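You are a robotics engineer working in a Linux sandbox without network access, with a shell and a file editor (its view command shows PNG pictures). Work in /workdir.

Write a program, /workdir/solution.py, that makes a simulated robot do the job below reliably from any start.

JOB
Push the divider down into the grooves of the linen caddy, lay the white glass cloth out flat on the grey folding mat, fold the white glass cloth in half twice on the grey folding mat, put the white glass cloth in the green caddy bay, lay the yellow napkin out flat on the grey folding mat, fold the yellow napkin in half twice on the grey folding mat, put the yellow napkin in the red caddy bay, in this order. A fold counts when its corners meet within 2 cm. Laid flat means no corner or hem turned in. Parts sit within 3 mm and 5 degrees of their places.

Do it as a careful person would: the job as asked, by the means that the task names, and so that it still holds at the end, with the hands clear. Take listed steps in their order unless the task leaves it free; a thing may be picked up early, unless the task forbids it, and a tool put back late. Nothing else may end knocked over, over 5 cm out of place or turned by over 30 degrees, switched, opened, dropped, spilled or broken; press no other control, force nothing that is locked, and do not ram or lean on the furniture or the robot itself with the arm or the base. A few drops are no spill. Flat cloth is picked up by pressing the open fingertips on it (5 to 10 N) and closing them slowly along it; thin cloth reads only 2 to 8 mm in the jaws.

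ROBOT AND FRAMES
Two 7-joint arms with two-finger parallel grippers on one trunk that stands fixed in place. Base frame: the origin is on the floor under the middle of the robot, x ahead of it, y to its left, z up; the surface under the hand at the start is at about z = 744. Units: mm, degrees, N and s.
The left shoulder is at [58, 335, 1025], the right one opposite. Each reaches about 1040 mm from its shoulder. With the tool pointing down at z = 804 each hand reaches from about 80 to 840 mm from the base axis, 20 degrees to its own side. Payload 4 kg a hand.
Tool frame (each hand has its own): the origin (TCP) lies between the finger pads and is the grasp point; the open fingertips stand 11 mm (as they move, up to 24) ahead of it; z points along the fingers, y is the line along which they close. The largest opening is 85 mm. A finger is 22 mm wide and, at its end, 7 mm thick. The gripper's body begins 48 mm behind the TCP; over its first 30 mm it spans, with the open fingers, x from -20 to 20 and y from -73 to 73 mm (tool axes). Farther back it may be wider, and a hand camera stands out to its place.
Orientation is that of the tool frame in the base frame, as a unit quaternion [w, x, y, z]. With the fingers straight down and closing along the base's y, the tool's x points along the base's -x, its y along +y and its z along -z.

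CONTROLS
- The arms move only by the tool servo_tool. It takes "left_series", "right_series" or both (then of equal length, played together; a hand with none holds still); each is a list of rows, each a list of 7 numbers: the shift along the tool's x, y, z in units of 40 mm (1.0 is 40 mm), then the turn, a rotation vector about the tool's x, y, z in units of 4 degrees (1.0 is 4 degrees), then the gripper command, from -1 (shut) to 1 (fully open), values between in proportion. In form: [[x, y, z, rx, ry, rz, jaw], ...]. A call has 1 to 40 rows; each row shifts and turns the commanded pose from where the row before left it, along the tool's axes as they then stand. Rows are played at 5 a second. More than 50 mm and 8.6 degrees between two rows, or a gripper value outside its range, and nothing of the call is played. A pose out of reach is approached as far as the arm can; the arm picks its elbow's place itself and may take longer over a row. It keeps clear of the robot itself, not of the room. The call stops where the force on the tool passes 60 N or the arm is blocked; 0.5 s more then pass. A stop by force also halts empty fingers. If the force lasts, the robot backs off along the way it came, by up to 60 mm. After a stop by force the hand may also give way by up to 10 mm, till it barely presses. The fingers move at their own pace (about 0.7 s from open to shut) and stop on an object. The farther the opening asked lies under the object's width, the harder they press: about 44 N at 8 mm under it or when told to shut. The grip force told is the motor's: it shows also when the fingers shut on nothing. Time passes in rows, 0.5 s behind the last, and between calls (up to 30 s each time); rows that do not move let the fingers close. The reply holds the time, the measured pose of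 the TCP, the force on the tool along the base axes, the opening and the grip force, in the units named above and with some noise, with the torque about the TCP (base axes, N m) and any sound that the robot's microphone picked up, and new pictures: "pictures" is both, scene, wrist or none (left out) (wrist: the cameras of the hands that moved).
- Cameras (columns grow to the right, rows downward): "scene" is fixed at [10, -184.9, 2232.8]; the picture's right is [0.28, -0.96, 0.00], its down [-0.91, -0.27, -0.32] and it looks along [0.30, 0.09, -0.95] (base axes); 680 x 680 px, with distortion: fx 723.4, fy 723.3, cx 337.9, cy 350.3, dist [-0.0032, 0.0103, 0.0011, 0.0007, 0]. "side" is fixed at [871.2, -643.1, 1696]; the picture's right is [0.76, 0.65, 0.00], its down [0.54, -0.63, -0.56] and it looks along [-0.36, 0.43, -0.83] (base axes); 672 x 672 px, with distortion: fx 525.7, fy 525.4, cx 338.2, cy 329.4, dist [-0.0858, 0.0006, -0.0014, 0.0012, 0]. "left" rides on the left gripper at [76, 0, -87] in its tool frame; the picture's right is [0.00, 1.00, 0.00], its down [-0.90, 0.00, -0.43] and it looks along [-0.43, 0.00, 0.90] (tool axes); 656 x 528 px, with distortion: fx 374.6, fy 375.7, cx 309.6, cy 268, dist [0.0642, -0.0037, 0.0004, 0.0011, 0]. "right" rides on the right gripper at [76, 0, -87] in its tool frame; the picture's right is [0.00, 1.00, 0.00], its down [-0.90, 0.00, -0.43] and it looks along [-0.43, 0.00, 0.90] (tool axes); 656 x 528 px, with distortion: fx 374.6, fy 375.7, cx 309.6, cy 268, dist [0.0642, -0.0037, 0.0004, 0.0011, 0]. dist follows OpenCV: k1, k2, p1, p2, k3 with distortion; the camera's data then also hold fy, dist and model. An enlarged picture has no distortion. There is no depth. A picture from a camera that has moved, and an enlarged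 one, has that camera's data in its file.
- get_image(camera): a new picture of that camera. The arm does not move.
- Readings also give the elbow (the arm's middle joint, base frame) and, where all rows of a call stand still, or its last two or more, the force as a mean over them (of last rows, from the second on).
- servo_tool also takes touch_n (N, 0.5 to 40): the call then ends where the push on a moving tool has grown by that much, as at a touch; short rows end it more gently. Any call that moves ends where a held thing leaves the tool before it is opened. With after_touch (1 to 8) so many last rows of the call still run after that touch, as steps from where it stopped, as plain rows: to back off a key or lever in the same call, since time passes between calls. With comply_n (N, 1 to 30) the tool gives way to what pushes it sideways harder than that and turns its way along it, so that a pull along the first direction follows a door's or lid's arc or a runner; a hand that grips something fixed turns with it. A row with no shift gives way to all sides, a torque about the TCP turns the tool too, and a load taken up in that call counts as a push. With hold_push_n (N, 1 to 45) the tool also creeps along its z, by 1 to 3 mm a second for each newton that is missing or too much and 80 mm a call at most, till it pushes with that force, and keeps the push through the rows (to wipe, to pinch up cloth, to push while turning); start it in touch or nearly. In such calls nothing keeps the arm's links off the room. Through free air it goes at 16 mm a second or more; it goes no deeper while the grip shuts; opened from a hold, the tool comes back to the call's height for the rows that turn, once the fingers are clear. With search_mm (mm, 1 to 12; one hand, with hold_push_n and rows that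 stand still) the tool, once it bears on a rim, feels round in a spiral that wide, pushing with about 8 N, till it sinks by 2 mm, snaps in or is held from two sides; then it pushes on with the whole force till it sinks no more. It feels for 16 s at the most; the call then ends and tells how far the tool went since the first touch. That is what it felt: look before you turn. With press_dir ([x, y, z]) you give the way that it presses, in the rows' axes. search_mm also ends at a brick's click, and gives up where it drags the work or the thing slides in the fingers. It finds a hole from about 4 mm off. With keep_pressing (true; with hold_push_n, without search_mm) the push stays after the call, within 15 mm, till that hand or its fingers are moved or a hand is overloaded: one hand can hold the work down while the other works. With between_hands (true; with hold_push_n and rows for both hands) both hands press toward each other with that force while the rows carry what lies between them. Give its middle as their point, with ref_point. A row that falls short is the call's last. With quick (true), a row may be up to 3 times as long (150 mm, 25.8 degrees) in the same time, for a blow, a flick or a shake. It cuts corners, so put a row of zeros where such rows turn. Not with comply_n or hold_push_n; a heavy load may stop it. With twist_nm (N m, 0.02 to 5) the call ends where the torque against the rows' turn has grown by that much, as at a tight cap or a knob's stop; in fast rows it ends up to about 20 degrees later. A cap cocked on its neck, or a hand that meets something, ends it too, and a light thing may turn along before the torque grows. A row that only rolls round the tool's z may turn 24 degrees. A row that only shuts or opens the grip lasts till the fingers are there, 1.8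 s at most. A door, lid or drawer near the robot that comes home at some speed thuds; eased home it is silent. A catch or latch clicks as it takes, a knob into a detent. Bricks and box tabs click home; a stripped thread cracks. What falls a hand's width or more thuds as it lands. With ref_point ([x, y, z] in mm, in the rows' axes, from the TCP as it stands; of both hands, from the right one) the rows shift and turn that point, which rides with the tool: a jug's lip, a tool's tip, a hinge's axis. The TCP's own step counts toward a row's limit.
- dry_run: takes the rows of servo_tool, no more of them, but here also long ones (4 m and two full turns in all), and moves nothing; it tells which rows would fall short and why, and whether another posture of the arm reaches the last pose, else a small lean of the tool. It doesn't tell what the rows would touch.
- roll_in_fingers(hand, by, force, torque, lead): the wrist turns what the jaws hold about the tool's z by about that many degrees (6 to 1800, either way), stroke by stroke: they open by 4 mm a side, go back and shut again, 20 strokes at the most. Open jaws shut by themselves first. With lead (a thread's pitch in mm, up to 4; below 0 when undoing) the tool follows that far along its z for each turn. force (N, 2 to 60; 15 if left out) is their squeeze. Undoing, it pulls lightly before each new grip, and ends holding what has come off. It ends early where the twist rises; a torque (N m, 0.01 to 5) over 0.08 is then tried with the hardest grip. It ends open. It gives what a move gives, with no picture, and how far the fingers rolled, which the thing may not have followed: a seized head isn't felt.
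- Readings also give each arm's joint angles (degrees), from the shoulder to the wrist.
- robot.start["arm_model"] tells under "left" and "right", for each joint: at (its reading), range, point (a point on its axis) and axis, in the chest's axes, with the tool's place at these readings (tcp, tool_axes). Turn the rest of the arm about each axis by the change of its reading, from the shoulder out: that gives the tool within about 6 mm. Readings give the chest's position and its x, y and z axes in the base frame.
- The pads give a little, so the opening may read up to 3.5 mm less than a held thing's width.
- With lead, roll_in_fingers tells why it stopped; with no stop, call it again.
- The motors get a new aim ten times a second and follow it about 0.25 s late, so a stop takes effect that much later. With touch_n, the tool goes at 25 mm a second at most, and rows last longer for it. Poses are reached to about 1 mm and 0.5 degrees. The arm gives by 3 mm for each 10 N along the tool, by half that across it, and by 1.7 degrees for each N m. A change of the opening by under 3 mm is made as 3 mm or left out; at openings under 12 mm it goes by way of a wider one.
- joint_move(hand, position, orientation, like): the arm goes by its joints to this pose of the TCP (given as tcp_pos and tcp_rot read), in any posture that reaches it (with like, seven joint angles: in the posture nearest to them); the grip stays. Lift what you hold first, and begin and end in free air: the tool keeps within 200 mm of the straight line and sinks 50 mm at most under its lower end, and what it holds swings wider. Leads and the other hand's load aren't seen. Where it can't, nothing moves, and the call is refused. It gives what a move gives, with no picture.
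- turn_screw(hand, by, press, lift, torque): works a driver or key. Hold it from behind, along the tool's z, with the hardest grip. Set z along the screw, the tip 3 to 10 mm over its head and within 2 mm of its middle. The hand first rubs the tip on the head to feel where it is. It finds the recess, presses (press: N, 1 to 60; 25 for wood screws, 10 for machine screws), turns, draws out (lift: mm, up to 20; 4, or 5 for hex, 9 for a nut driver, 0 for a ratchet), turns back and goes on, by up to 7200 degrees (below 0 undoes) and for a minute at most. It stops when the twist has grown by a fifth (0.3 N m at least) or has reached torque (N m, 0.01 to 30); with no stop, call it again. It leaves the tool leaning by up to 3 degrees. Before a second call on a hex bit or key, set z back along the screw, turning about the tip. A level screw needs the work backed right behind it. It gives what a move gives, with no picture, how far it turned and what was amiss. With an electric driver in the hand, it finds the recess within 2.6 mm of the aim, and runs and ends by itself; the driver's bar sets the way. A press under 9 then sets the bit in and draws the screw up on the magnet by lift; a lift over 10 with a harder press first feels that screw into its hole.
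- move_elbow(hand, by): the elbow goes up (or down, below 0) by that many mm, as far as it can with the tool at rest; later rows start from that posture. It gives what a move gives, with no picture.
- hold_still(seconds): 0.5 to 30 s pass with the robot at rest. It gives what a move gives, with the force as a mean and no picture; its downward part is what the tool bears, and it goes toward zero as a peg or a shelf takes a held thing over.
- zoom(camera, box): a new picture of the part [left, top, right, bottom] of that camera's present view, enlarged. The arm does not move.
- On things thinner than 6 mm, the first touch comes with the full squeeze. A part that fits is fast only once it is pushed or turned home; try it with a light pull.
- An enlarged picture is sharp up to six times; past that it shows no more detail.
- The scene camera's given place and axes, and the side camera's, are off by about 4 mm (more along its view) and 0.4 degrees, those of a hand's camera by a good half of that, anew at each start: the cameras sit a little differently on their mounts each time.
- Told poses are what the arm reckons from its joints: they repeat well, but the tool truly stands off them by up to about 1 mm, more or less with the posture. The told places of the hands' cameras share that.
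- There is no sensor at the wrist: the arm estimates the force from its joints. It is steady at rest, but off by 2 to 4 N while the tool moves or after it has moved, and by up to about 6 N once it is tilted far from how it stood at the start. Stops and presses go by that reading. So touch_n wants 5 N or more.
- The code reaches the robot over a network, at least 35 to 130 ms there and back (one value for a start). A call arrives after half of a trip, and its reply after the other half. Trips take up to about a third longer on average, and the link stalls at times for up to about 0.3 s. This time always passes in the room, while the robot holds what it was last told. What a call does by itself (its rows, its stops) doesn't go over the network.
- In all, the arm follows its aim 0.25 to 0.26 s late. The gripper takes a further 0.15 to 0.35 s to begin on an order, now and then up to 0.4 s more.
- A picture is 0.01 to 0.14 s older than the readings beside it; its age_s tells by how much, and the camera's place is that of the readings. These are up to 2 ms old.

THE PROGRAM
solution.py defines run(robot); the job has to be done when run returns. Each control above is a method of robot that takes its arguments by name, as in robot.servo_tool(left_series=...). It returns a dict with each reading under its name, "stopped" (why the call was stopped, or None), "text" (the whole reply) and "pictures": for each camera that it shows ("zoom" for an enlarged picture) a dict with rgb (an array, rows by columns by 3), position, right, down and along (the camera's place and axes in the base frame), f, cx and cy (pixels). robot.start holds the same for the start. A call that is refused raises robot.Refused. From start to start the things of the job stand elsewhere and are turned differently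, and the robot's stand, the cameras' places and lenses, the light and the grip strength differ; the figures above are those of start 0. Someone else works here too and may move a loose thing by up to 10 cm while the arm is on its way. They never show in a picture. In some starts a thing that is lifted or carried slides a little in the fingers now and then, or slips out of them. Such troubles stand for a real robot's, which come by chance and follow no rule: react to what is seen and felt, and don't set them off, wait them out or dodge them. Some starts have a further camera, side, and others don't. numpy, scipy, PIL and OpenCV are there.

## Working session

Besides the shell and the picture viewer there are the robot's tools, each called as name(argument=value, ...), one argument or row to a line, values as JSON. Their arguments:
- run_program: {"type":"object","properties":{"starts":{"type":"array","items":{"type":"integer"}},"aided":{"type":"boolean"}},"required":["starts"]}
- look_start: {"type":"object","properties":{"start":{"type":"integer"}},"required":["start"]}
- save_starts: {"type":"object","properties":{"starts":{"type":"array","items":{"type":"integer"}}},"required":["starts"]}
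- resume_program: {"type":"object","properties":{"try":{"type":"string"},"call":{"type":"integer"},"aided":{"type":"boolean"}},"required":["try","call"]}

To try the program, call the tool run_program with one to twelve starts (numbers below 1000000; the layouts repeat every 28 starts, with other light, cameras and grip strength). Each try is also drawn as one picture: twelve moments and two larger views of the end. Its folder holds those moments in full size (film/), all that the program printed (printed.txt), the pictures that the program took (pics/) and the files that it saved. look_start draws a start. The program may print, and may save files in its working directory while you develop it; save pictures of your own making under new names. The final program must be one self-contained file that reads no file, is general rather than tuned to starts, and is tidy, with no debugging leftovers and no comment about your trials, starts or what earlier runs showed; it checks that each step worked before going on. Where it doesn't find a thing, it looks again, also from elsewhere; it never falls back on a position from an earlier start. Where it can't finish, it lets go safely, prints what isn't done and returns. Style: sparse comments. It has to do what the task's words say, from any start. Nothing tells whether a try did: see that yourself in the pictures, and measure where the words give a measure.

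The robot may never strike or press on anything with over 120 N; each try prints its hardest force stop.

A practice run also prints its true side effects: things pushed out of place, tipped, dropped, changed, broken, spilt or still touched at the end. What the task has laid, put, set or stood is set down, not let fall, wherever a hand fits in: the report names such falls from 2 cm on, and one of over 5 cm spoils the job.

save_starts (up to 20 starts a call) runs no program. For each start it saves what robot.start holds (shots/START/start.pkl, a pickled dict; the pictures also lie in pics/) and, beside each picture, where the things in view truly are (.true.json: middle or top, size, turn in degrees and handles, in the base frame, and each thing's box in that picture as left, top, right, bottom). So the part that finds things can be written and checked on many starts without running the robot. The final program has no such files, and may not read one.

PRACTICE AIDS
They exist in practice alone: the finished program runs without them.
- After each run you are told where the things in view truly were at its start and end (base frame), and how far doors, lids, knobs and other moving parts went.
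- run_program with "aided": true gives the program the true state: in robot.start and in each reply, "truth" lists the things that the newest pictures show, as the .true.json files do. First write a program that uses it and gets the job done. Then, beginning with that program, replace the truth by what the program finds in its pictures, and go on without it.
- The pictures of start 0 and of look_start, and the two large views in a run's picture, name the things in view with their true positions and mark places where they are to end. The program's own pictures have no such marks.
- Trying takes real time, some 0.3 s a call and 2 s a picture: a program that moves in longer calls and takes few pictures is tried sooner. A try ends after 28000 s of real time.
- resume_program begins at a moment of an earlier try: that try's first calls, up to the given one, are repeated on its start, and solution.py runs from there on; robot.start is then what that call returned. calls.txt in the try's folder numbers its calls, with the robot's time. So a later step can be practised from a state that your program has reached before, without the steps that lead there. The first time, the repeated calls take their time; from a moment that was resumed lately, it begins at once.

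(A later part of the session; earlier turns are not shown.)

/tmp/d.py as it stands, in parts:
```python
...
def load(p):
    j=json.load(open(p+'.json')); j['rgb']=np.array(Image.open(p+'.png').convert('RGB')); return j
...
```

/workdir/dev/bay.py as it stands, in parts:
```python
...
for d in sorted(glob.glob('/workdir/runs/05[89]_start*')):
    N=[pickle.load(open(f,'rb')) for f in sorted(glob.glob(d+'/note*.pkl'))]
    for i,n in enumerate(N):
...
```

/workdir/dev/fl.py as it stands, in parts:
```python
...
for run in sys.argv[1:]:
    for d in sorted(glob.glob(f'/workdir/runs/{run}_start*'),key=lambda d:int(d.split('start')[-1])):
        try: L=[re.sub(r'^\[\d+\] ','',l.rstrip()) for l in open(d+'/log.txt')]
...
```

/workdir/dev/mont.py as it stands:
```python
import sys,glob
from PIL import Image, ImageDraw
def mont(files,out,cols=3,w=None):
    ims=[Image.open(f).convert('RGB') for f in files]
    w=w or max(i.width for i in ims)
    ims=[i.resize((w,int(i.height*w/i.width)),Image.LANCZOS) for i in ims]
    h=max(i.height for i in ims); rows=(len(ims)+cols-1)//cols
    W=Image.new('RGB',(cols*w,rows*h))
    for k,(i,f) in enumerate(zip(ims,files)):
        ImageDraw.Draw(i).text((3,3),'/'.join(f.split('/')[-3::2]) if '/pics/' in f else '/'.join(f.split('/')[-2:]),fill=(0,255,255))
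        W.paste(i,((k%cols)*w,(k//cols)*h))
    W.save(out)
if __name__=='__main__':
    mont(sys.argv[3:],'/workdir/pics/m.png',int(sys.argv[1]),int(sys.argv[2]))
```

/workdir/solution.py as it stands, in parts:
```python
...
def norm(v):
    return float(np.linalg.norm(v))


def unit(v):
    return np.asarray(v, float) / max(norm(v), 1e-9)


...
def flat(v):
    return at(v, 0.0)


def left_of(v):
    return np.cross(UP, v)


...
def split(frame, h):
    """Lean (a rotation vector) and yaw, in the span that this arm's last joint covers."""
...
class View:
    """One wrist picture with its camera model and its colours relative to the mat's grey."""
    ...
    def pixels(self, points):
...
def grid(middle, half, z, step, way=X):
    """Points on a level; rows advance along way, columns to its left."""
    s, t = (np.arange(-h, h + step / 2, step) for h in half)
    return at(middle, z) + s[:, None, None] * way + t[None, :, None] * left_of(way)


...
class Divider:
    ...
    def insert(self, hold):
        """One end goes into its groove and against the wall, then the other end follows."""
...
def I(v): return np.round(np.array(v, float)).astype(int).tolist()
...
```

View /workdir/runs/060_start18/film.png

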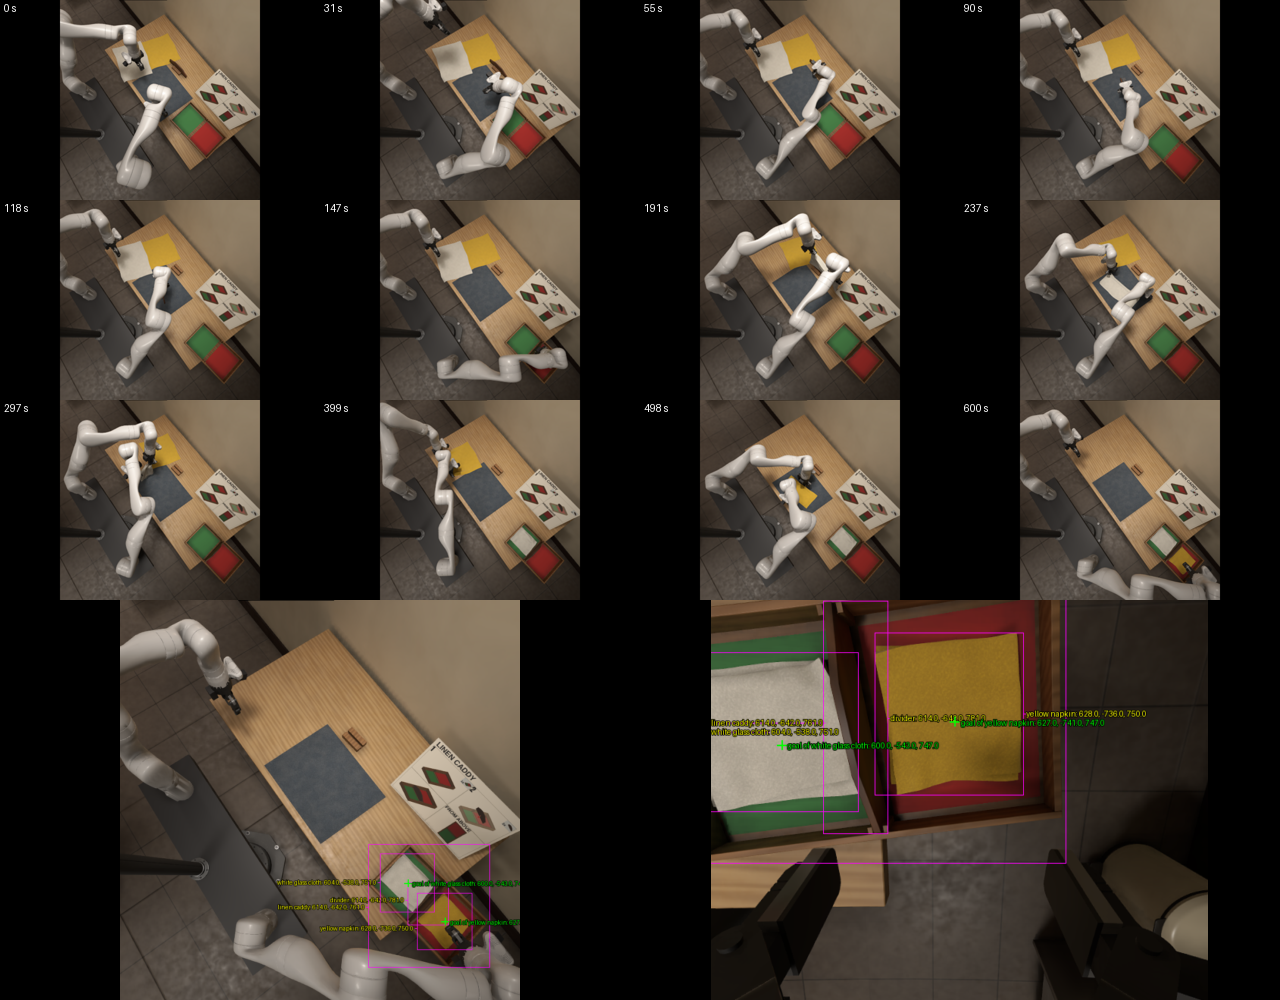

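```bash
cd /workdir && sed -n 14,42p runs/060_start18/calls.txt | cut -c1-260; ls runs/060_start18/ | head -20; ls runs/060_start18/pics | head -30; echo; sed -n 14,40p runs/060_start6/calls.txt | cut -c1-200; grep -h "divider\|!!" runs/060_start6/log.txt
```

```text
14 58.6 s servo_tool
15 60.0 s servo_tool
16 61.5 s servo_tool
17 66.4 s servo_tool
18 68.2 s servo_tool
19 71.6 s servo_tool
20 74.3 s servo_tool
21 76.8 s servo_tool
22 77.8 s servo_tool
23 79.2 s servo_tool
24 80.4 s servo_tool
25 82.6 s servo_tool
26 84.3 s servo_tool
27 89.7 s servo_tool
28 91.1 s servo_tool
29 92.5 s servo_tool
30 94.2 s servo_tool
31 96.4 s servo_tool
32 98.2 s servo_tool
33 105.9 s servo_tool
34 109.5 s servo_tool
35 111.9 s servo_tool
36 115.3 s servo_tool
37 116.9 s servo_tool
38 118.1 s servo_tool
39 123.3 s servo_tool
40 125.1 s servo_tool
41 127.2 s servo_tool
42 129.4 s servo_tool
calls.txt
film
film.png
log.txt
note001.pkl
note002.pkl
note003.pkl
note004.pkl
note005.pkl
note006.pkl
note007.pkl
note008.pkl
note009.pkl
note010.pkl
note011.pkl
note012.pkl
note013.pkl
note014.pkl
note015.pkl
note016.pkl
000_left.json
000_left.png
000_right.json
000_right.png
000_scene.json
000_scene.png
000_side.json
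000_side.png
005_left.json
005_left.png
005_right.json
005_right.png
006_right.json
006_right.png
008_right.json
008_right.png
009_right.json
009_right.png
013_left.json
013_left.png
016_right.json
016_right.png
017_right.json
017_right.png
027_right.json
027_right.png
029_right.json
029_right.png
044_right.json
044_right.png

14 57.3 s servo_tool
15 58.7 s servo_tool
16 60.0 s servo_tool
17 64.4 s servo_tool
18 66.2 s servo_tool
19 68.2 s servo_tool
20 70.3 s servo_tool
21 71.3 s servo_tool
22 72.6 s servo_tool
23 74.4 s servo_tool
24 76.6 s servo_tool
25 79.3 s servo_tool
26 80.2 s servo_tool
27 83.8 s servo_tool
28 85.2 s servo_tool
29 87.4 s servo_tool
30 88.3 s servo_tool
31 94.3 s servo_tool
32 96.1 s servo_tool
33 103.7 s servo_tool
34 114.4 s servo_tool
35 116.8 s servo_tool
36 120.1 s servo_tool
37 121.5 s servo_tool
38 122.6 s servo_tool
39 126.6 s servo_tool
40 129.4 s servo_tool
[64] divider at [747, -59, 745] [0, 0, 100] 49
[125] divider home False 88
[156] divider at [520, -534, 758] [12, 1, 99] 104
[210] divider at [486, -118, 745] [0, 0, 100] 144
[269] divider home True 183
```

```bash
cd /workdir && head -14 runs/060_start18/calls.txt | cut -c1-100 | tr '\n' ';'; ls runs/060_start6/pics/*right.png | head -12 | tr '\n' ' '; python3 dev/mont.py 4 440 runs/060_start18/pics/{017,027,029,044}_right.png $(ls runs/060_start6/pics/*right.png | sed -n '8,11p'); python3 -c "
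import json
for n in ('027','029'):
    j=json.load(open('/workdir/runs/060_start18/pics/%s_right.json'%n)); print({k:j[k] for k in ('position','along')})"
```

```text
1 8.5 s joint_move;2 16.7 s joint_move;3 18.9 s servo_tool;4 23.7 s servo_tool;5 27.5 s servo_tool;6 31.1 s servo_tool;7 37.6 s servo_tool;8 39.8 s servo_tool;9 43.7 s servo_tool;10 47.6 s servo_tool;11 49.7 s servo_tool;12 52.7 s servo_tool;13 55.1 s servo_tool;14 58.6 s servo_tool;runs/060_start6/pics/000_right.png runs/060_start6/pics/005_right.png runs/060_start6/pics/006_right.png runs/060_start6/pics/008_right.png runs/060_start6/pics/009_right.png runs/060_start6/pics/016_right.png runs/060_start6/pics/017_right.png runs/060_start6/pics/027_right.png runs/060_start6/pics/044_right.png runs/060_start6/pics/046_right.png runs/060_start6/pics/047_right.png runs/060_start6/pics/061_right.png {'position': [547.7, -405.8, 1073.4], 'along': [-0.0058, -0.0097, -0.9999]}
{'position': [534.0, -622.4, 1073.5], 'along': [-0.0059, -0.0014, -1.0]}
```

View /workdir/pics/m.png

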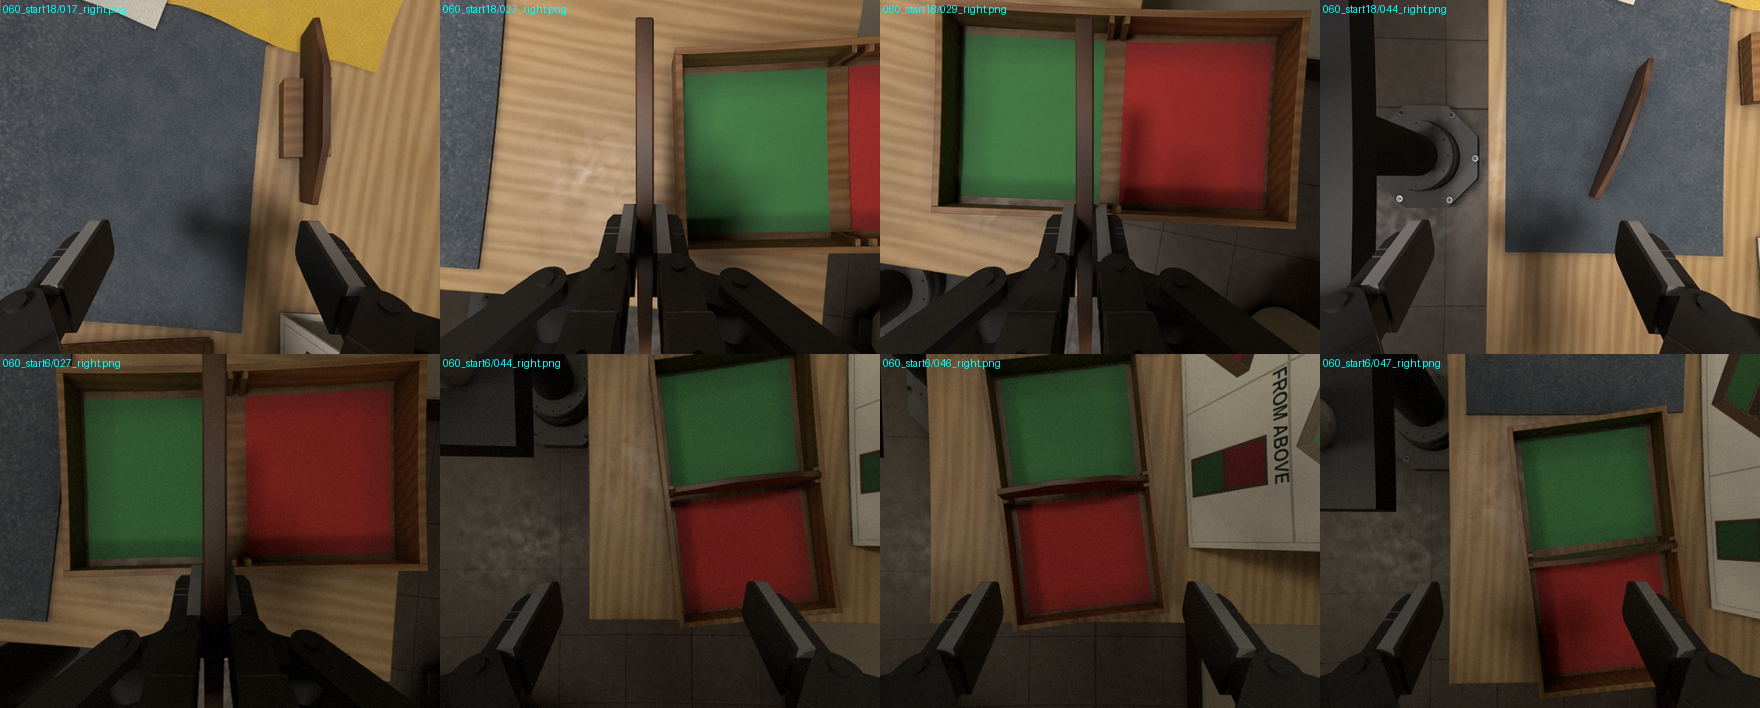

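```bash
cd /workdir && cat > dev/ex.py <<'EOF'
import sys,glob,pickle; sys.path.insert(0,'/workdir')
from solution import *
from PIL import Image, ImageDraw
col=sys.argv[1]; R=[]
for run in sys.argv[2:]:
  for d in sorted(glob.glob(f'/workdir/runs/{run}_start*')):
    N=[pickle.load(open(f,'rb')) for f in sorted(glob.glob(d+'/note*.pkl'))]
    for i,n in enumerate(N[:-2]):
        if 'view' in n and N[i+1]['tag']=='spots' and n['colour']==col:
            C=n['C']; v=unit(flat(C[1]+C[2]-C[0]-C[3])); u=left_of(v)
            if norm(C[2]-C[1])>25 or norm(C[3]-C[0])>30: continue
            p=[m for m in N[i+2:] if 'view' in m][0]; D=p['C']; w=p['way']
            if w is None: continue
            G=(D-D.mean(0))@np.array([-w,-left_of(w)]).T
            S,E=N[i+1]['extra']; V=View(n['view']['picture'],n['view']['mount'],n['view']['grey'])
            g=grid(E+u*66,(90,50),746,.5,u)[::-1,::-1]; px=V.pixels(g).astype(np.float32)
            im=cv2.remap(np.asarray(n['view']['picture']['rgb']),px[...,0],px[...,1],cv2.INTER_CUBIC).astype(float)[...,:2].mean(-1)
            bg=ndimage.gaussian_filter(ndimage.grey_closing(im,(25,5)),3); r=im/bg
            prof=ndimage.gaussian_filter1d(r[:,70:130].mean(1),1.5); s=(g[:,0]-E)@u; k=(s>7)&(s<32); ex=s[k][np.argmin(prof[k])]
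            lost=G[0,0]+G[1,0]-G[2,0]-G[3,0]; sp=max(norm(a-b) for a in D for b in D)
            I_=Image.fromarray(np.clip((im/np.percentile(im,98)-.6)/.4*255,0,255).astype(np.uint8)).convert('RGB'); dr=ImageDraw.Draw(I_)
            dr.text((3,3),f"{d.split('/')[-1].replace('_start',':')} sp{sp:.0f} lost{lost:.0f} ex{ex:.0f}",fill='red')
            R.append((sp,I_,d[-11:],ex,1-prof[k].min(),lost,G,(S-E)@u))
R.sort(key=lambda r:r[3])
for r in R: print(r[2],'ex %.1f dip %.2f depth %.1f lost %.0f sp %.0f'%(r[3],r[4],r[7],r[5],r[0]),I(r[6][:,0]),I(r[6][:,1]))
w,h=R[0][1].size; cols=9; M=Image.new('RGB',(cols*w,-(-len(R)//cols)*h))
for k,r in enumerate(R): M.paste(r[1],(k%cols*w,k//cols*h))
M.save('/workdir/pics/m.png')
EOF
python3 dev/ex.py yellow 059 060
```

```text
/059_start8 ex 8.5 dip 0.05 depth 137.7 lost -96 sp 220 [-24, -24, 21, 27] [108, 97, -107, -98]
059_start24 ex 9.5 dip 0.04 depth 137.3 lost 1 sp 21 [7, -7, -2, 2] [6, -5, -11, 10]
060_start17 ex 10.0 dip 0.04 depth 138.3 lost 6 sp 23 [4, -1, -5, 2] [10, -11, -11, 12]
/059_start0 ex 11.0 dip 0.07 depth 136.9 lost -34 sp 45 [7, -24, 7, 11] [6, 17, -11, -12]
/059_start8 ex 11.0 dip 0.15 depth 136.3 lost 0 sp 14 [7, -7, -2, 2] [2, -2, 5, -5]
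060_start14 ex 12.0 dip 0.07 depth 138.7 lost 25 sp 32 [-4, 17, 2, -15] [-3, 2, 4, -3]
/060_start3 ex 12.0 dip 0.09 depth 136.9 lost -9 sp 38 [8, -13, 2, 2] [9, -22, 5, 8]
059_start15 ex 12.5 dip 0.09 depth 137.5 lost 2 sp 17 [4, -3, -5, 4] [8, -1, -5, -3]
059_start24 ex 12.5 dip 0.08 depth 137.3 lost 6 sp 19 [4, -1, -4, 1] [10, -4, -6, 0]
/059_start2 ex 13.0 dip 0.08 depth 137.4 lost 9 sp 13 [7, -2, -5, 0] [2, -2, -4, 4]
059_start13 ex 13.0 dip 0.08 depth 137.2 lost -8 sp 19 [-6, 2, 2, 2] [5, 4, 5, -13]
060_start12 ex 14.0 dip 0.07 depth 137.1 lost 3 sp 7 [3, -1, -3, 2] [0, 3, -2, -2]
060_start16 ex 15.0 dip 0.04 depth 137.1 lost 25 sp 35 [15, -3, 4, -16] [-11, -4, 12, 4]
059_start24 ex 15.0 dip 0.05 depth 137.8 lost 2 sp 17 [4, -3, -1, 0] [8, -6, -8, 5]
/059_start7 ex 15.5 dip 0.04 depth 135.1 lost 8 sp 37 [3, 1, -2, -2] [-11, -16, 5, 21]
/060_start4 ex 15.5 dip 0.05 depth 138.3 lost -12 sp 36 [11, -17, -2, 8] [12, -10, -18, 16]
059_start22 ex 15.5 dip 0.08 depth 137.3 lost 2 sp 15 [3, -2, -3, 2] [8, -5, -5, 3]
/059_start7 ex 16.0 dip 0.09 depth 137.3 lost -2 sp 28 [1, -2, -1, 2] [12, -16, -7, 10]
060_start18 ex 16.0 dip 0.04 depth 137.8 lost 9 sp 16 [8, -4, -5, 0] [-3, 6, 3, -6]
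/060_start1 ex 16.0 dip 0.05 depth 137.8 lost -15 sp 28 [10, -18, 4, 4] [-1, -2, 5, -2]
/059_start0 ex 16.0 dip 0.06 depth 138.8 lost 4 sp 12 [5, -3, -2, 0] [-4, 6, 4, -6]
/059_start9 ex 16.0 dip 0.04 depth 138.4 lost -6 sp 13 [4, -7, 2, 1] [-4, 3, 6, -4]
059_start13 ex 17.0 dip 0.05 depth 138.5 lost 3 sp 22 [3, -1, 0, -2] [-11, 11, 8, -8]
060_start21 ex 17.5 dip 0.03 depth 139.4 lost -5 sp 42 [8, -11, -6, 9] [15, -12, -21, 18]
060_start19 ex 20.5 dip 0.05 depth 138.6 lost 4 sp 24 [3, -1, -1, -1] [-12, 11, 11, -10]
/060_start6 ex 21.0 dip 0.05 depth 139.1 lost 5 sp 18 [3, 0, -1, -2] [-8, 9, 7, -9]
059_start15 ex 30.5 dip 0.05 depth 137.3 lost 3 sp 23 [7, -6, -5, 3] [3, -7, -9, 13]
060_start20 ex 32.0 dip 0.02 depth 137.7 lost -9 sp 17 [5, -10, 3, 2] [2, -5, 5, -1]
```

View /workdir/pics/m.png

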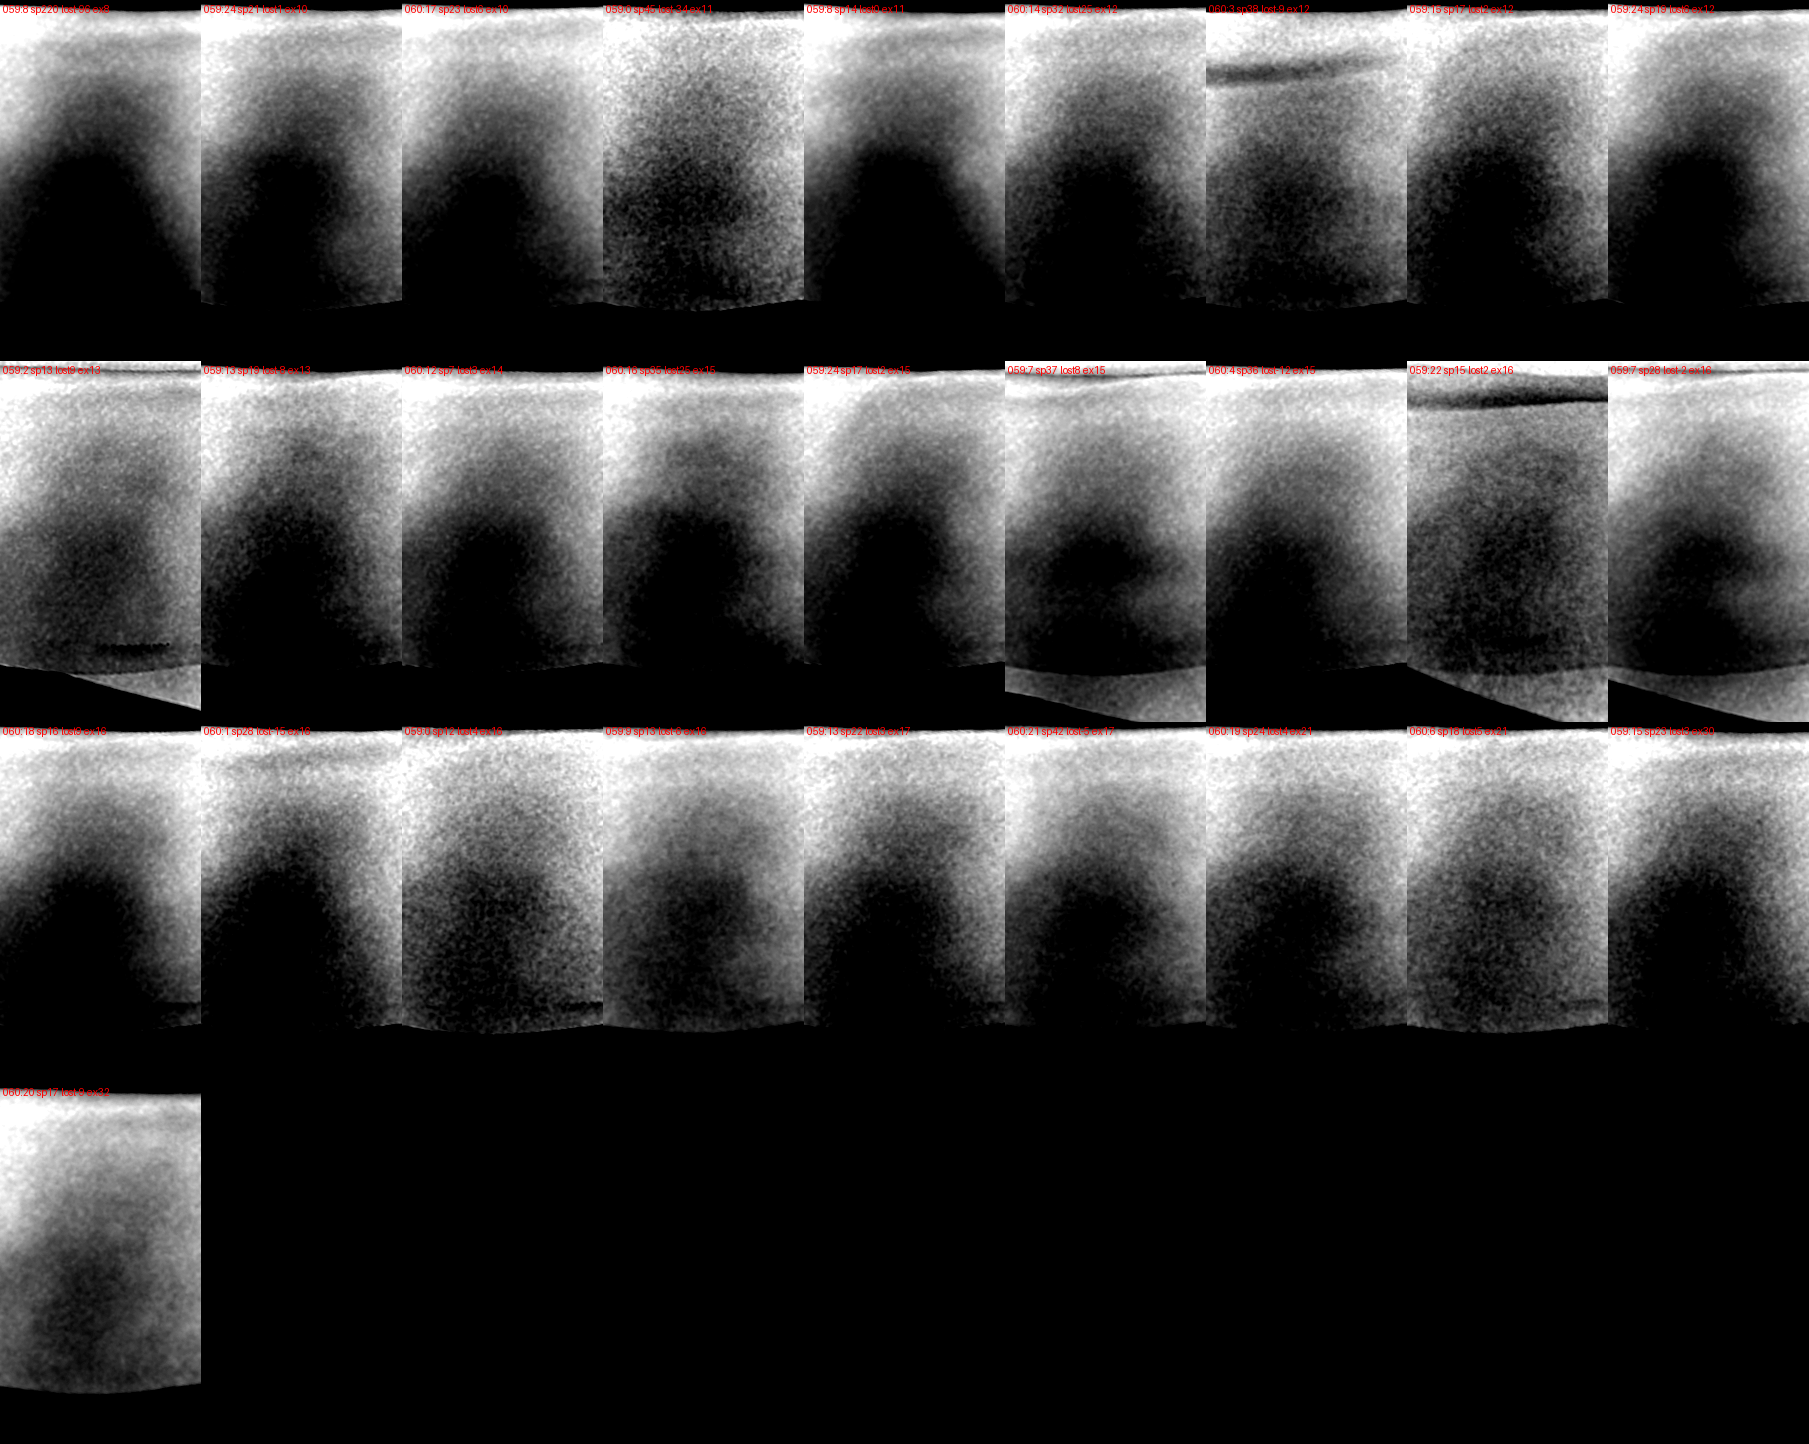

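```bash
cd /workdir; wc -l src/*.py; cat src/cloth.py
```

```text
  309 src/cloth.py
  193 src/divider.py
   14 src/main.py
  327 src/motion.py
   58 src/room.py
  334 src/sight.py
 1235 total


@dataclass
class Linen:
    """A cloth's size and bay, and the corrections that its wavy, skewed cut calls for (mm)."""

    name: str
    colour: str
    depth: float
    breadth: float
    bay: str
    skew: float
    baring: float
    spine_offset: float
    hem_offset: float
    flare: float


LINEN = (Linen("the white glass cloth", "white", 280, 360, "green", skew=12, baring=4, spine_offset=0, hem_offset=0, flare=19),
         Linen("the yellow napkin", "yellow", 302, 299, "red", skew=7, baring=9, spine_offset=-6, hem_offset=-3.5, flare=14))


class Cloth:
    """Lays one cloth out on the mat, folds it twice and puts it in its bay."""

    def __init__(self, room, linen):
        self.room, self.arms, self.eyes, self.mat = room, room.arms, room.eyes, room.mat
        self.linen, self.depth, self.breadth = linen, linen.depth, linen.breadth
        self.near = self.mat + at((60, 385), 0)
        self.outline = self.way = self.one_layer = None

    def stow(self):
        self.see(560, TABLE + 2)
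        for attempts_left in reversed(range(5)):
            self.bring_within_reach()
            self.lay()
            try:
                self.fold_across()
                self.fold_along()
            except Misfold:
                self.see(480, MAT_TOP + 1)
                continue
            if self.corners_meet():
                return self.put_away()
            if attempts_left:
                self.open_out()
        raise Trouble(f"{self.linen.name} won't fold squarely")

    def see(self, height, z):
        """Looks at the cloth from above, and again until the picture holds all of it."""
        self.outline = None
        for attempt in range(4):
            h = "left" if self.near[1] > self.mat[1] + 200 else "right"
            self.room.park(OTHER[h])
            view = self.eyes.overview(h, self.near, height + 40 * attempt)
            patch = Patch([view], grid(self.near, (400, 400), z, 1.5))
            outline = Outline(patch, self.linen.colour, patch.points[..., 0] > self.room.edge)
            if outline.area < self.depth * self.breadth / 12:
                self.near = self.mat + Y * (0, 385, -300, 0)[attempt]
                continue
            self.near, self.outline = outline.middle(), outline
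            if outline.whole:
                break
        if self.outline is None:
            raise Trouble(f"{self.linen.name} can't be found")

    def share(self):
        """The part of the whole cloth's area that the outline covers."""
        return self.outline.area / self.depth / self.breadth

    def corners(self):
        return self.outline.corners(self.outline.axis(X))

    def slide(self, h, *how):
        self.room.park(OTHER[h])
        self.arms.drag(h, *how)

    def corner_spots(self, side=-X, inset=0.0):
        """For each hand, where it pinches its corner on that side, and the ways along the two edges from there."""
        corners, spots = self.corners()[::-int(side[0])], {}
        for h, (own, other, opposite) in zip(HANDS, ((0, 1, 3), (1, 0, 2))):
            across, along = (unit(corners[i] - corners[own]) for i in (other, opposite))
            spots[h] = at(corners[own] + along * (15 + inset / 2) + across * (30 + inset), 743), across, along
        return spots

    def awkward(self, h, spot, margin):
        """How far a spot lies out of reach, off the table or on the mat's step."""
        beyond = abs(spot - self.mat)[:2] - MAT_SIZE / 2
        off_step = max(max(beyond - (12, 30)), min(-beyond - (12, 30)))
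        return (max(0, max(self.room.edge + 22, 258) + margin - spot[0]) + max(0, margin - off_step)
                + self.arms.out_of_reach(h, spot + UP * TIP, upright(180), margin))

    def bring_within_reach(self):
        """Pulls each near corner to where its hand can pinch it; pushed cloth would only buckle."""
        for _ in range(3):
            spots = {h: spot for h, spot in self.corner_spots().items() if self.awkward(h, spot[0], 0) > 2}
            if not spots:
                return
            for h, (spot, across, along) in spots.items():
                shifts = [by for by in grid(-X * 50, (180, 120), 0, 6).reshape(-1, 3)
                          if by @ across > -0.25 * norm(by) and norm(by) > 35]
                by = min(shifts, key=lambda by: norm(by) + 20 * self.awkward(h, spot + by, 14))
                ahead = 50 * np.maximum(0, (unit(by) @ along, unit(by) @ across))
                point = spot + along * (25 + ahead[0]) + across * (10 + ahead[1] + np.clip(-by @ along, 0, 110))
                self.slide("left", point, by, 8, 10, closing_along(across))
            self.near = self.near + by / 2
            self.see(560, TABLE + 2)

    def lay(self):
        """Drapes the cloth from either side in turn; while it is doubled, from the side that lies on top."""
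        side = -X
        for attempt in range(8):
            with contextlib.suppress(Misfold):
                self.hang_and_drape(side)
            self.see(480, MAT_TOP + 1)
            if self.lies_flat():
                return
            side = -side if self.share() > 0.75 or attempt % 3 == 2 else -X
        raise Trouble(f"{self.linen.name} won't lie flat")

    def lies_flat(self):
        corners = self.corners()
        sides = np.linalg.norm(corners - np.roll(corners, -1, 0), axis=1)
        return (np.all(abs(self.outline.points - self.mat)[:, :2] < MAT_SIZE / 2 + 3)
                and np.all(sides > np.tile((self.breadth - 30, self.depth - 22), 2))
                and max(map(self.outline.corner_angle, corners)) < 116
                and self.share() > 0.915)

    def hang_and_drape(self, side):
        """Lifts the cloth by its corners on that side and draws it down onto the mat from the other."""
        arms, depth = self.arms, self.depth
        doubled = self.share() < 0.7 and norm(flat(self.near - self.mat)) < 200
        spots = self.corner_spots(side, 15 * doubled)
        short = 185 - norm(spots["left"][0] - spots["right"][0])
        if short > 0:
            return self.slide("left", spots["left"][0], Y * (short + 70), 8, 10)
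        lean = min(lean for lean in range(0, 41, 2) if lean == 40 or all(
            arms.spare_reach(h, p + UP * TIP, leaned(upright(180), -X, lean)) > 0 for h, (p, _, _) in spots.items()))
        arms.take({h: (p, p + across * 22, leaned(closing_along(across), left_of(across) * -SIDE[h], lean), 44)
                   for h, (p, across, _) in spots.items()})
        pair = Pair(arms, lean)
        pair.carry([(at(pair.middle - side * 8, 783), pair.line, lean)], step=15)
        pair.gap = self.breadth - 97 - 30 * doubled
        goal, top = flat(self.mat - Y * 10), 750 + depth
        start, end = goal - side * 165, goal + side * (depth / 2 - 10)

        def station(p, z, lean, line=Y):
            return at(p, z), line, -lean * side[0]

        rise, way = pair.middle - side * 70, start - pair.middle
        pair.follow([station(rise + way * 0.1, 935, 10, pair.line), station(rise + way * 0.35, top, 15, pair.line)]
                    + [station(start, top, 15)] * 6, step=30)
        pair.follow([station(start + side * 15, top - 74, 15), station(start + side * 90, top - 100, 15),
                     station(start + side * 180, top - 170, 10), station(end - side * 15, 790, 5), station(end, 772, 0)], step=16)
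        pair.follow([station(end, 748, 0)], step=12)
        arms.spread(HANDS, 52, 0.5)
        self.near = self.mat

    def fold_across(self):
        """Lifts the cloth by the middles of its sides and lays the hanging halves down together."""
        arms, half = self.arms, self.depth / 2
        near_left, near_right, far_right, far_left = self.corners()
        line = unit(far_left - far_right)
        left, right = (at(self.outline.edge((near + far) / 2 + unit(far - near) * beyond, out, 10) - out * 22, 742)
                       for near, far, out, beyond in ((near_left, far_left, line, 2.5), (near_right, far_right, -line, -2.5)))
        yaw = heading(left - right)
        arms.take({"left": (left, left, upright(yaw + 180), 46), "right": (right, right, upright(yaw), 46)})
        pair, line, way = Pair(arms), toward(104), toward(14)
        stretch = np.clip((norm(flat(self.mat - arms.shoulder["left"])) - 580) / 100, 0, 1)
        self.near = self.mat + at((-28, -3), 0) + at((-30, 20), 0) * stretch
        spine, hang = self.near + way * (half / 2 + 5), 722 + half
        pair.carry([(at(pair.middle, 775), pair.line)], step=15)
        pair.carry([(at(pair.middle, hang + 25), pair.line)], step=20)
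        pair.gap += 6
        pair.carry([(at(pair.middle, hang + 25), pair.line), (at(spine - way * (half + 45), hang + 30), line)], step=20, turn=4)
        pair.follow([(at(spine - way * (half - 15), hang - 20), line), (at(spine - way * 45, 773), line),
                     (at(spine - way * 15, 755), line)], step=15)
        arms.move({h: (arms.place(h) + way * 15, None, 32) for h in HANDS}, step=5)
        arms.shift(HANDS, way * 30, step=10)
        arms.shift(HANDS, UP * 50)
        self.see(420, MAT_TOP + 2)
        depths = self.outline.spans(self.outline.axis(way), 44)
        if np.ptp(depths) > 8.5 or abs(2 * self.share() - 1) > 0.06:
            raise Misfold

    def square_up(self, line):
        """Pulls the upper layer along the hem until both layers end together, and back to bare the lower one."""
        way, pull = -left_of(line), self.linen.skew
        middle = at(self.near + way * 0.7, 746)
        for attempt in range(3):
            spine = self.outline.edge(middle, line, 25)
            end = self.outline.edge(spine - line * 100, way, 15)
            self.arms.drag("right", at(end - way * 35, 747), way * pull, frame=upright(heading(line) + 90))
            if attempt == 0:
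                self.arms.drag("right", at(spine - line * 65, 747), line * self.linen.baring)
            self.see(420, MAT_TOP + 2)
            at_hem, _, at_spine = self.outline.spans(way, 36)
            if at_hem < max(at_spine - 2.2, self.breadth + 4):
                return
            pull = min(14, 11 + 2 * (at_hem - at_spine))

    def fold_along(self):
        """Lifts the strip at the middles of its spine and its lower hem and lays it down doubled."""
        arms, half, linen = self.arms, self.breadth / 2, self.linen
        line = self.outline.axis(toward(14))
        way = -left_of(line)
        self.square_up(line)
        spine = self.outline.edge(self.near, line, 25)
        middle = at(np.mean([self.outline.edge(spine - line * 20, side, 12) for side in (way, -way)], 0), 746) + way * 0.5
        spine = at(self.outline.edge(middle, line, 25) - line * 12 + way * linen.spine_offset, 748)
        hem = at(self.outline.edge(middle + way * linen.hem_offset, -line, 12) - line * 0.5, 746)
        arms.take({"left": (spine, spine, leaned(upright(heading(line) + 180), line, 4), 46),
                   "right": (hem, hem, upright(heading(line)), 46)}, 24)
        pair = Pair(arms)
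        way = -left_of(pair.line)
        end = pair.middle + way * max(50, half + hem[1] - 65)

        def station(back, z):
            return at(end - way * back, 745 + z), pair.line

        pair.carry([(at(pair.middle, 775), pair.line)], step=18)
        pair.carry([(at(pair.middle, 762 + half), pair.line)], step=18)
        self.one_layer = arms.width("right")
        pair.gap += 9
        pair.carry([(at(pair.middle, 762 + half), pair.line), station(half + 95, half + 17)], step=18)
        pair.follow([station(half + 70, half - 15), station(half + 25, half - 22), station(25, 28), station(0, 10)], step=14)
        arms.grip(HANDS, 26)
        pair.gap += 56
        pair.follow([(*station(0, 20), 0, 26), (*station(0, 70), 0, 26)], step=12)
        for h in HANDS:
            self.room.park(h)
        self.near, self.way = end - way * half / 2, way
        self.see(350, MAT_TOP + 7)

    def corners_meet(self):
        """A corner that stands out lengthens the packet along its hems or flares its free end."""
        length = self.outline.spans(self.way, 50)[0] - self.breadth / 2
        flare = self.outline.spans(left_of(self.way), 50)[2] - self.depth / 2
        return length < 8 and flare < self.linen.flare and 0.89 < 4 * self.share() < 1.1

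    def open_out(self):
        """Unrolls the packet by its top corner and frees the other near corner, ready to be laid anew."""
        way, line = self.way, left_of(self.way)
        corner = self.outline.corners(line)[0]
        legs = -line * 36, line * 86 - way * (self.breadth + 10)
        self.slide("left", at(corner + way * 35 + line * 35, 750), legs, 8, 12, closing_along(way))
        self.near = corner - way * self.breadth / 2 + line * 90
        self.see(560, MAT_TOP)
        self.slide("right", at(self.corners()[1] - way * 35 + line * 30, 747), way * 8 - line * 48, 8, 6, closing_along(way))
        self.see(560, MAT_TOP)

    def put_away(self):
        caddy = self.room.find_caddy(filled=self.linen is not LINEN[0])
        bay, axes = flat(caddy.bay(self.linen.bay)), np.c_[caddy.to_green, caddy.line]
        for _ in range(6):
            offsets = (self.outline.points - bay) @ axes
            low, high = np.percentile(offsets, (0.3, 99.7), 0)
            over = np.maximum(-low, high) - BAY_HALF
            if max(over) < 3:
                return
            if max(over) < 35:
                way = axes[:, np.argmax(over)] * -np.sign(low + high)[np.argmax(over)]
                self.arms.drag("right", at(bay + way * 50, 756), way * min(max(over) + 6, 22), 6, 3)
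            elif self.grip_nose():
                self.carry(bay)
            self.see(340, MAT_TOP + 8)
        raise Trouble(f"{self.linen.name} won't go into its bay")

    def grip_nose(self):
        """Pinches the packet at its last fold; a thin bite holds the outer layer alone and is let go."""
        arms, outline = self.arms, self.outline
        self.way = way = outline.axis(self.way)
        front = outline.points[(outline.points - self.near) @ way > self.breadth / 8] @ left_of(way)
        middle = self.near + left_of(way) * ((front.min() + front.max()) / 2 - self.near @ left_of(way))
        nose = at(outline.edge(middle, way, 11), 747)
        if self.room.caddy.off_walls(nose + way * 10) < 22:
            raise Trouble(f"{self.linen.name} lies on the caddy's wall")
        arms.pinch({"right": (nose - way * 2 + UP * 2.3, nose - way * 29, leaned(closing_along(way), way, 9), 40)}, 12)
        if arms.width("right") > self.one_layer + 0.25:
            return True
        self.one_layer = EMPTY
        arms.move({"right": (arms.place("right") + way * 10, None, 30)}, step=5)
        arms.shift(["right"], UP * 50)
        return False

    def carry(self, bay):
        """Draws the packet by its nose over the caddy's wall into the bay."""
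        arms, caddy, way = self.arms, self.room.caddy, self.way
        into = min((-caddy.line, caddy.line, caddy.to_green, -caddy.to_green), key=lambda way: way[1])
        beyond = (bay - caddy.middle) @ into > BAY_OFFSET / 2

        def over(p, way, z):
            return at(p, z + TIP), closing_along(way), SHUT

        start, gate = flat(arms.tip("right")), bay - into * (150 + 2 * BAY_OFFSET * beyond)
        end = min(self.breadth / 4 - 18, 64 if abs(into @ caddy.to_green) > 0.5 else 74)
        route = [(-240, 807), (-140, 838), (-60, 838)] if beyond else [(-30, 807)]
        path = [over(bay + into * along, into, z) for along, z in route + [(end - 15, 790)] if along > (start - bay) @ into]
        if (gate - start) @ into > 0:
            length = norm(gate - start)
            curve = interpolate.CubicHermiteSpline((0, 1), (start, gate), (way * length, into * length))
            path[:0] = [over(curve(s), unit(curve(s, 1)) + way * (1 - s) + into * s, 755 + 52 * s) for s in np.linspace(0.1, 1, 10)]
        else:
            path[:0] = [over(start, way, 807)]
        arms.follow({"right": path + [over(bay + into * end, into, 762)]}, step=15)
        self.way = max((sign * arms.frame("right")[:, 1] for sign in (1, -1)), key=lambda v: v @ (way + into))
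        self.way, self.near = unit(flat(self.way)), arms.tip("right") - into * (self.breadth / 4 - 18)
        arms.move({"right": (arms.place("right") + self.way * 4 + UP * 2, None, 26)}, step=3)
        arms.shift(["right"], UP * 80)
```

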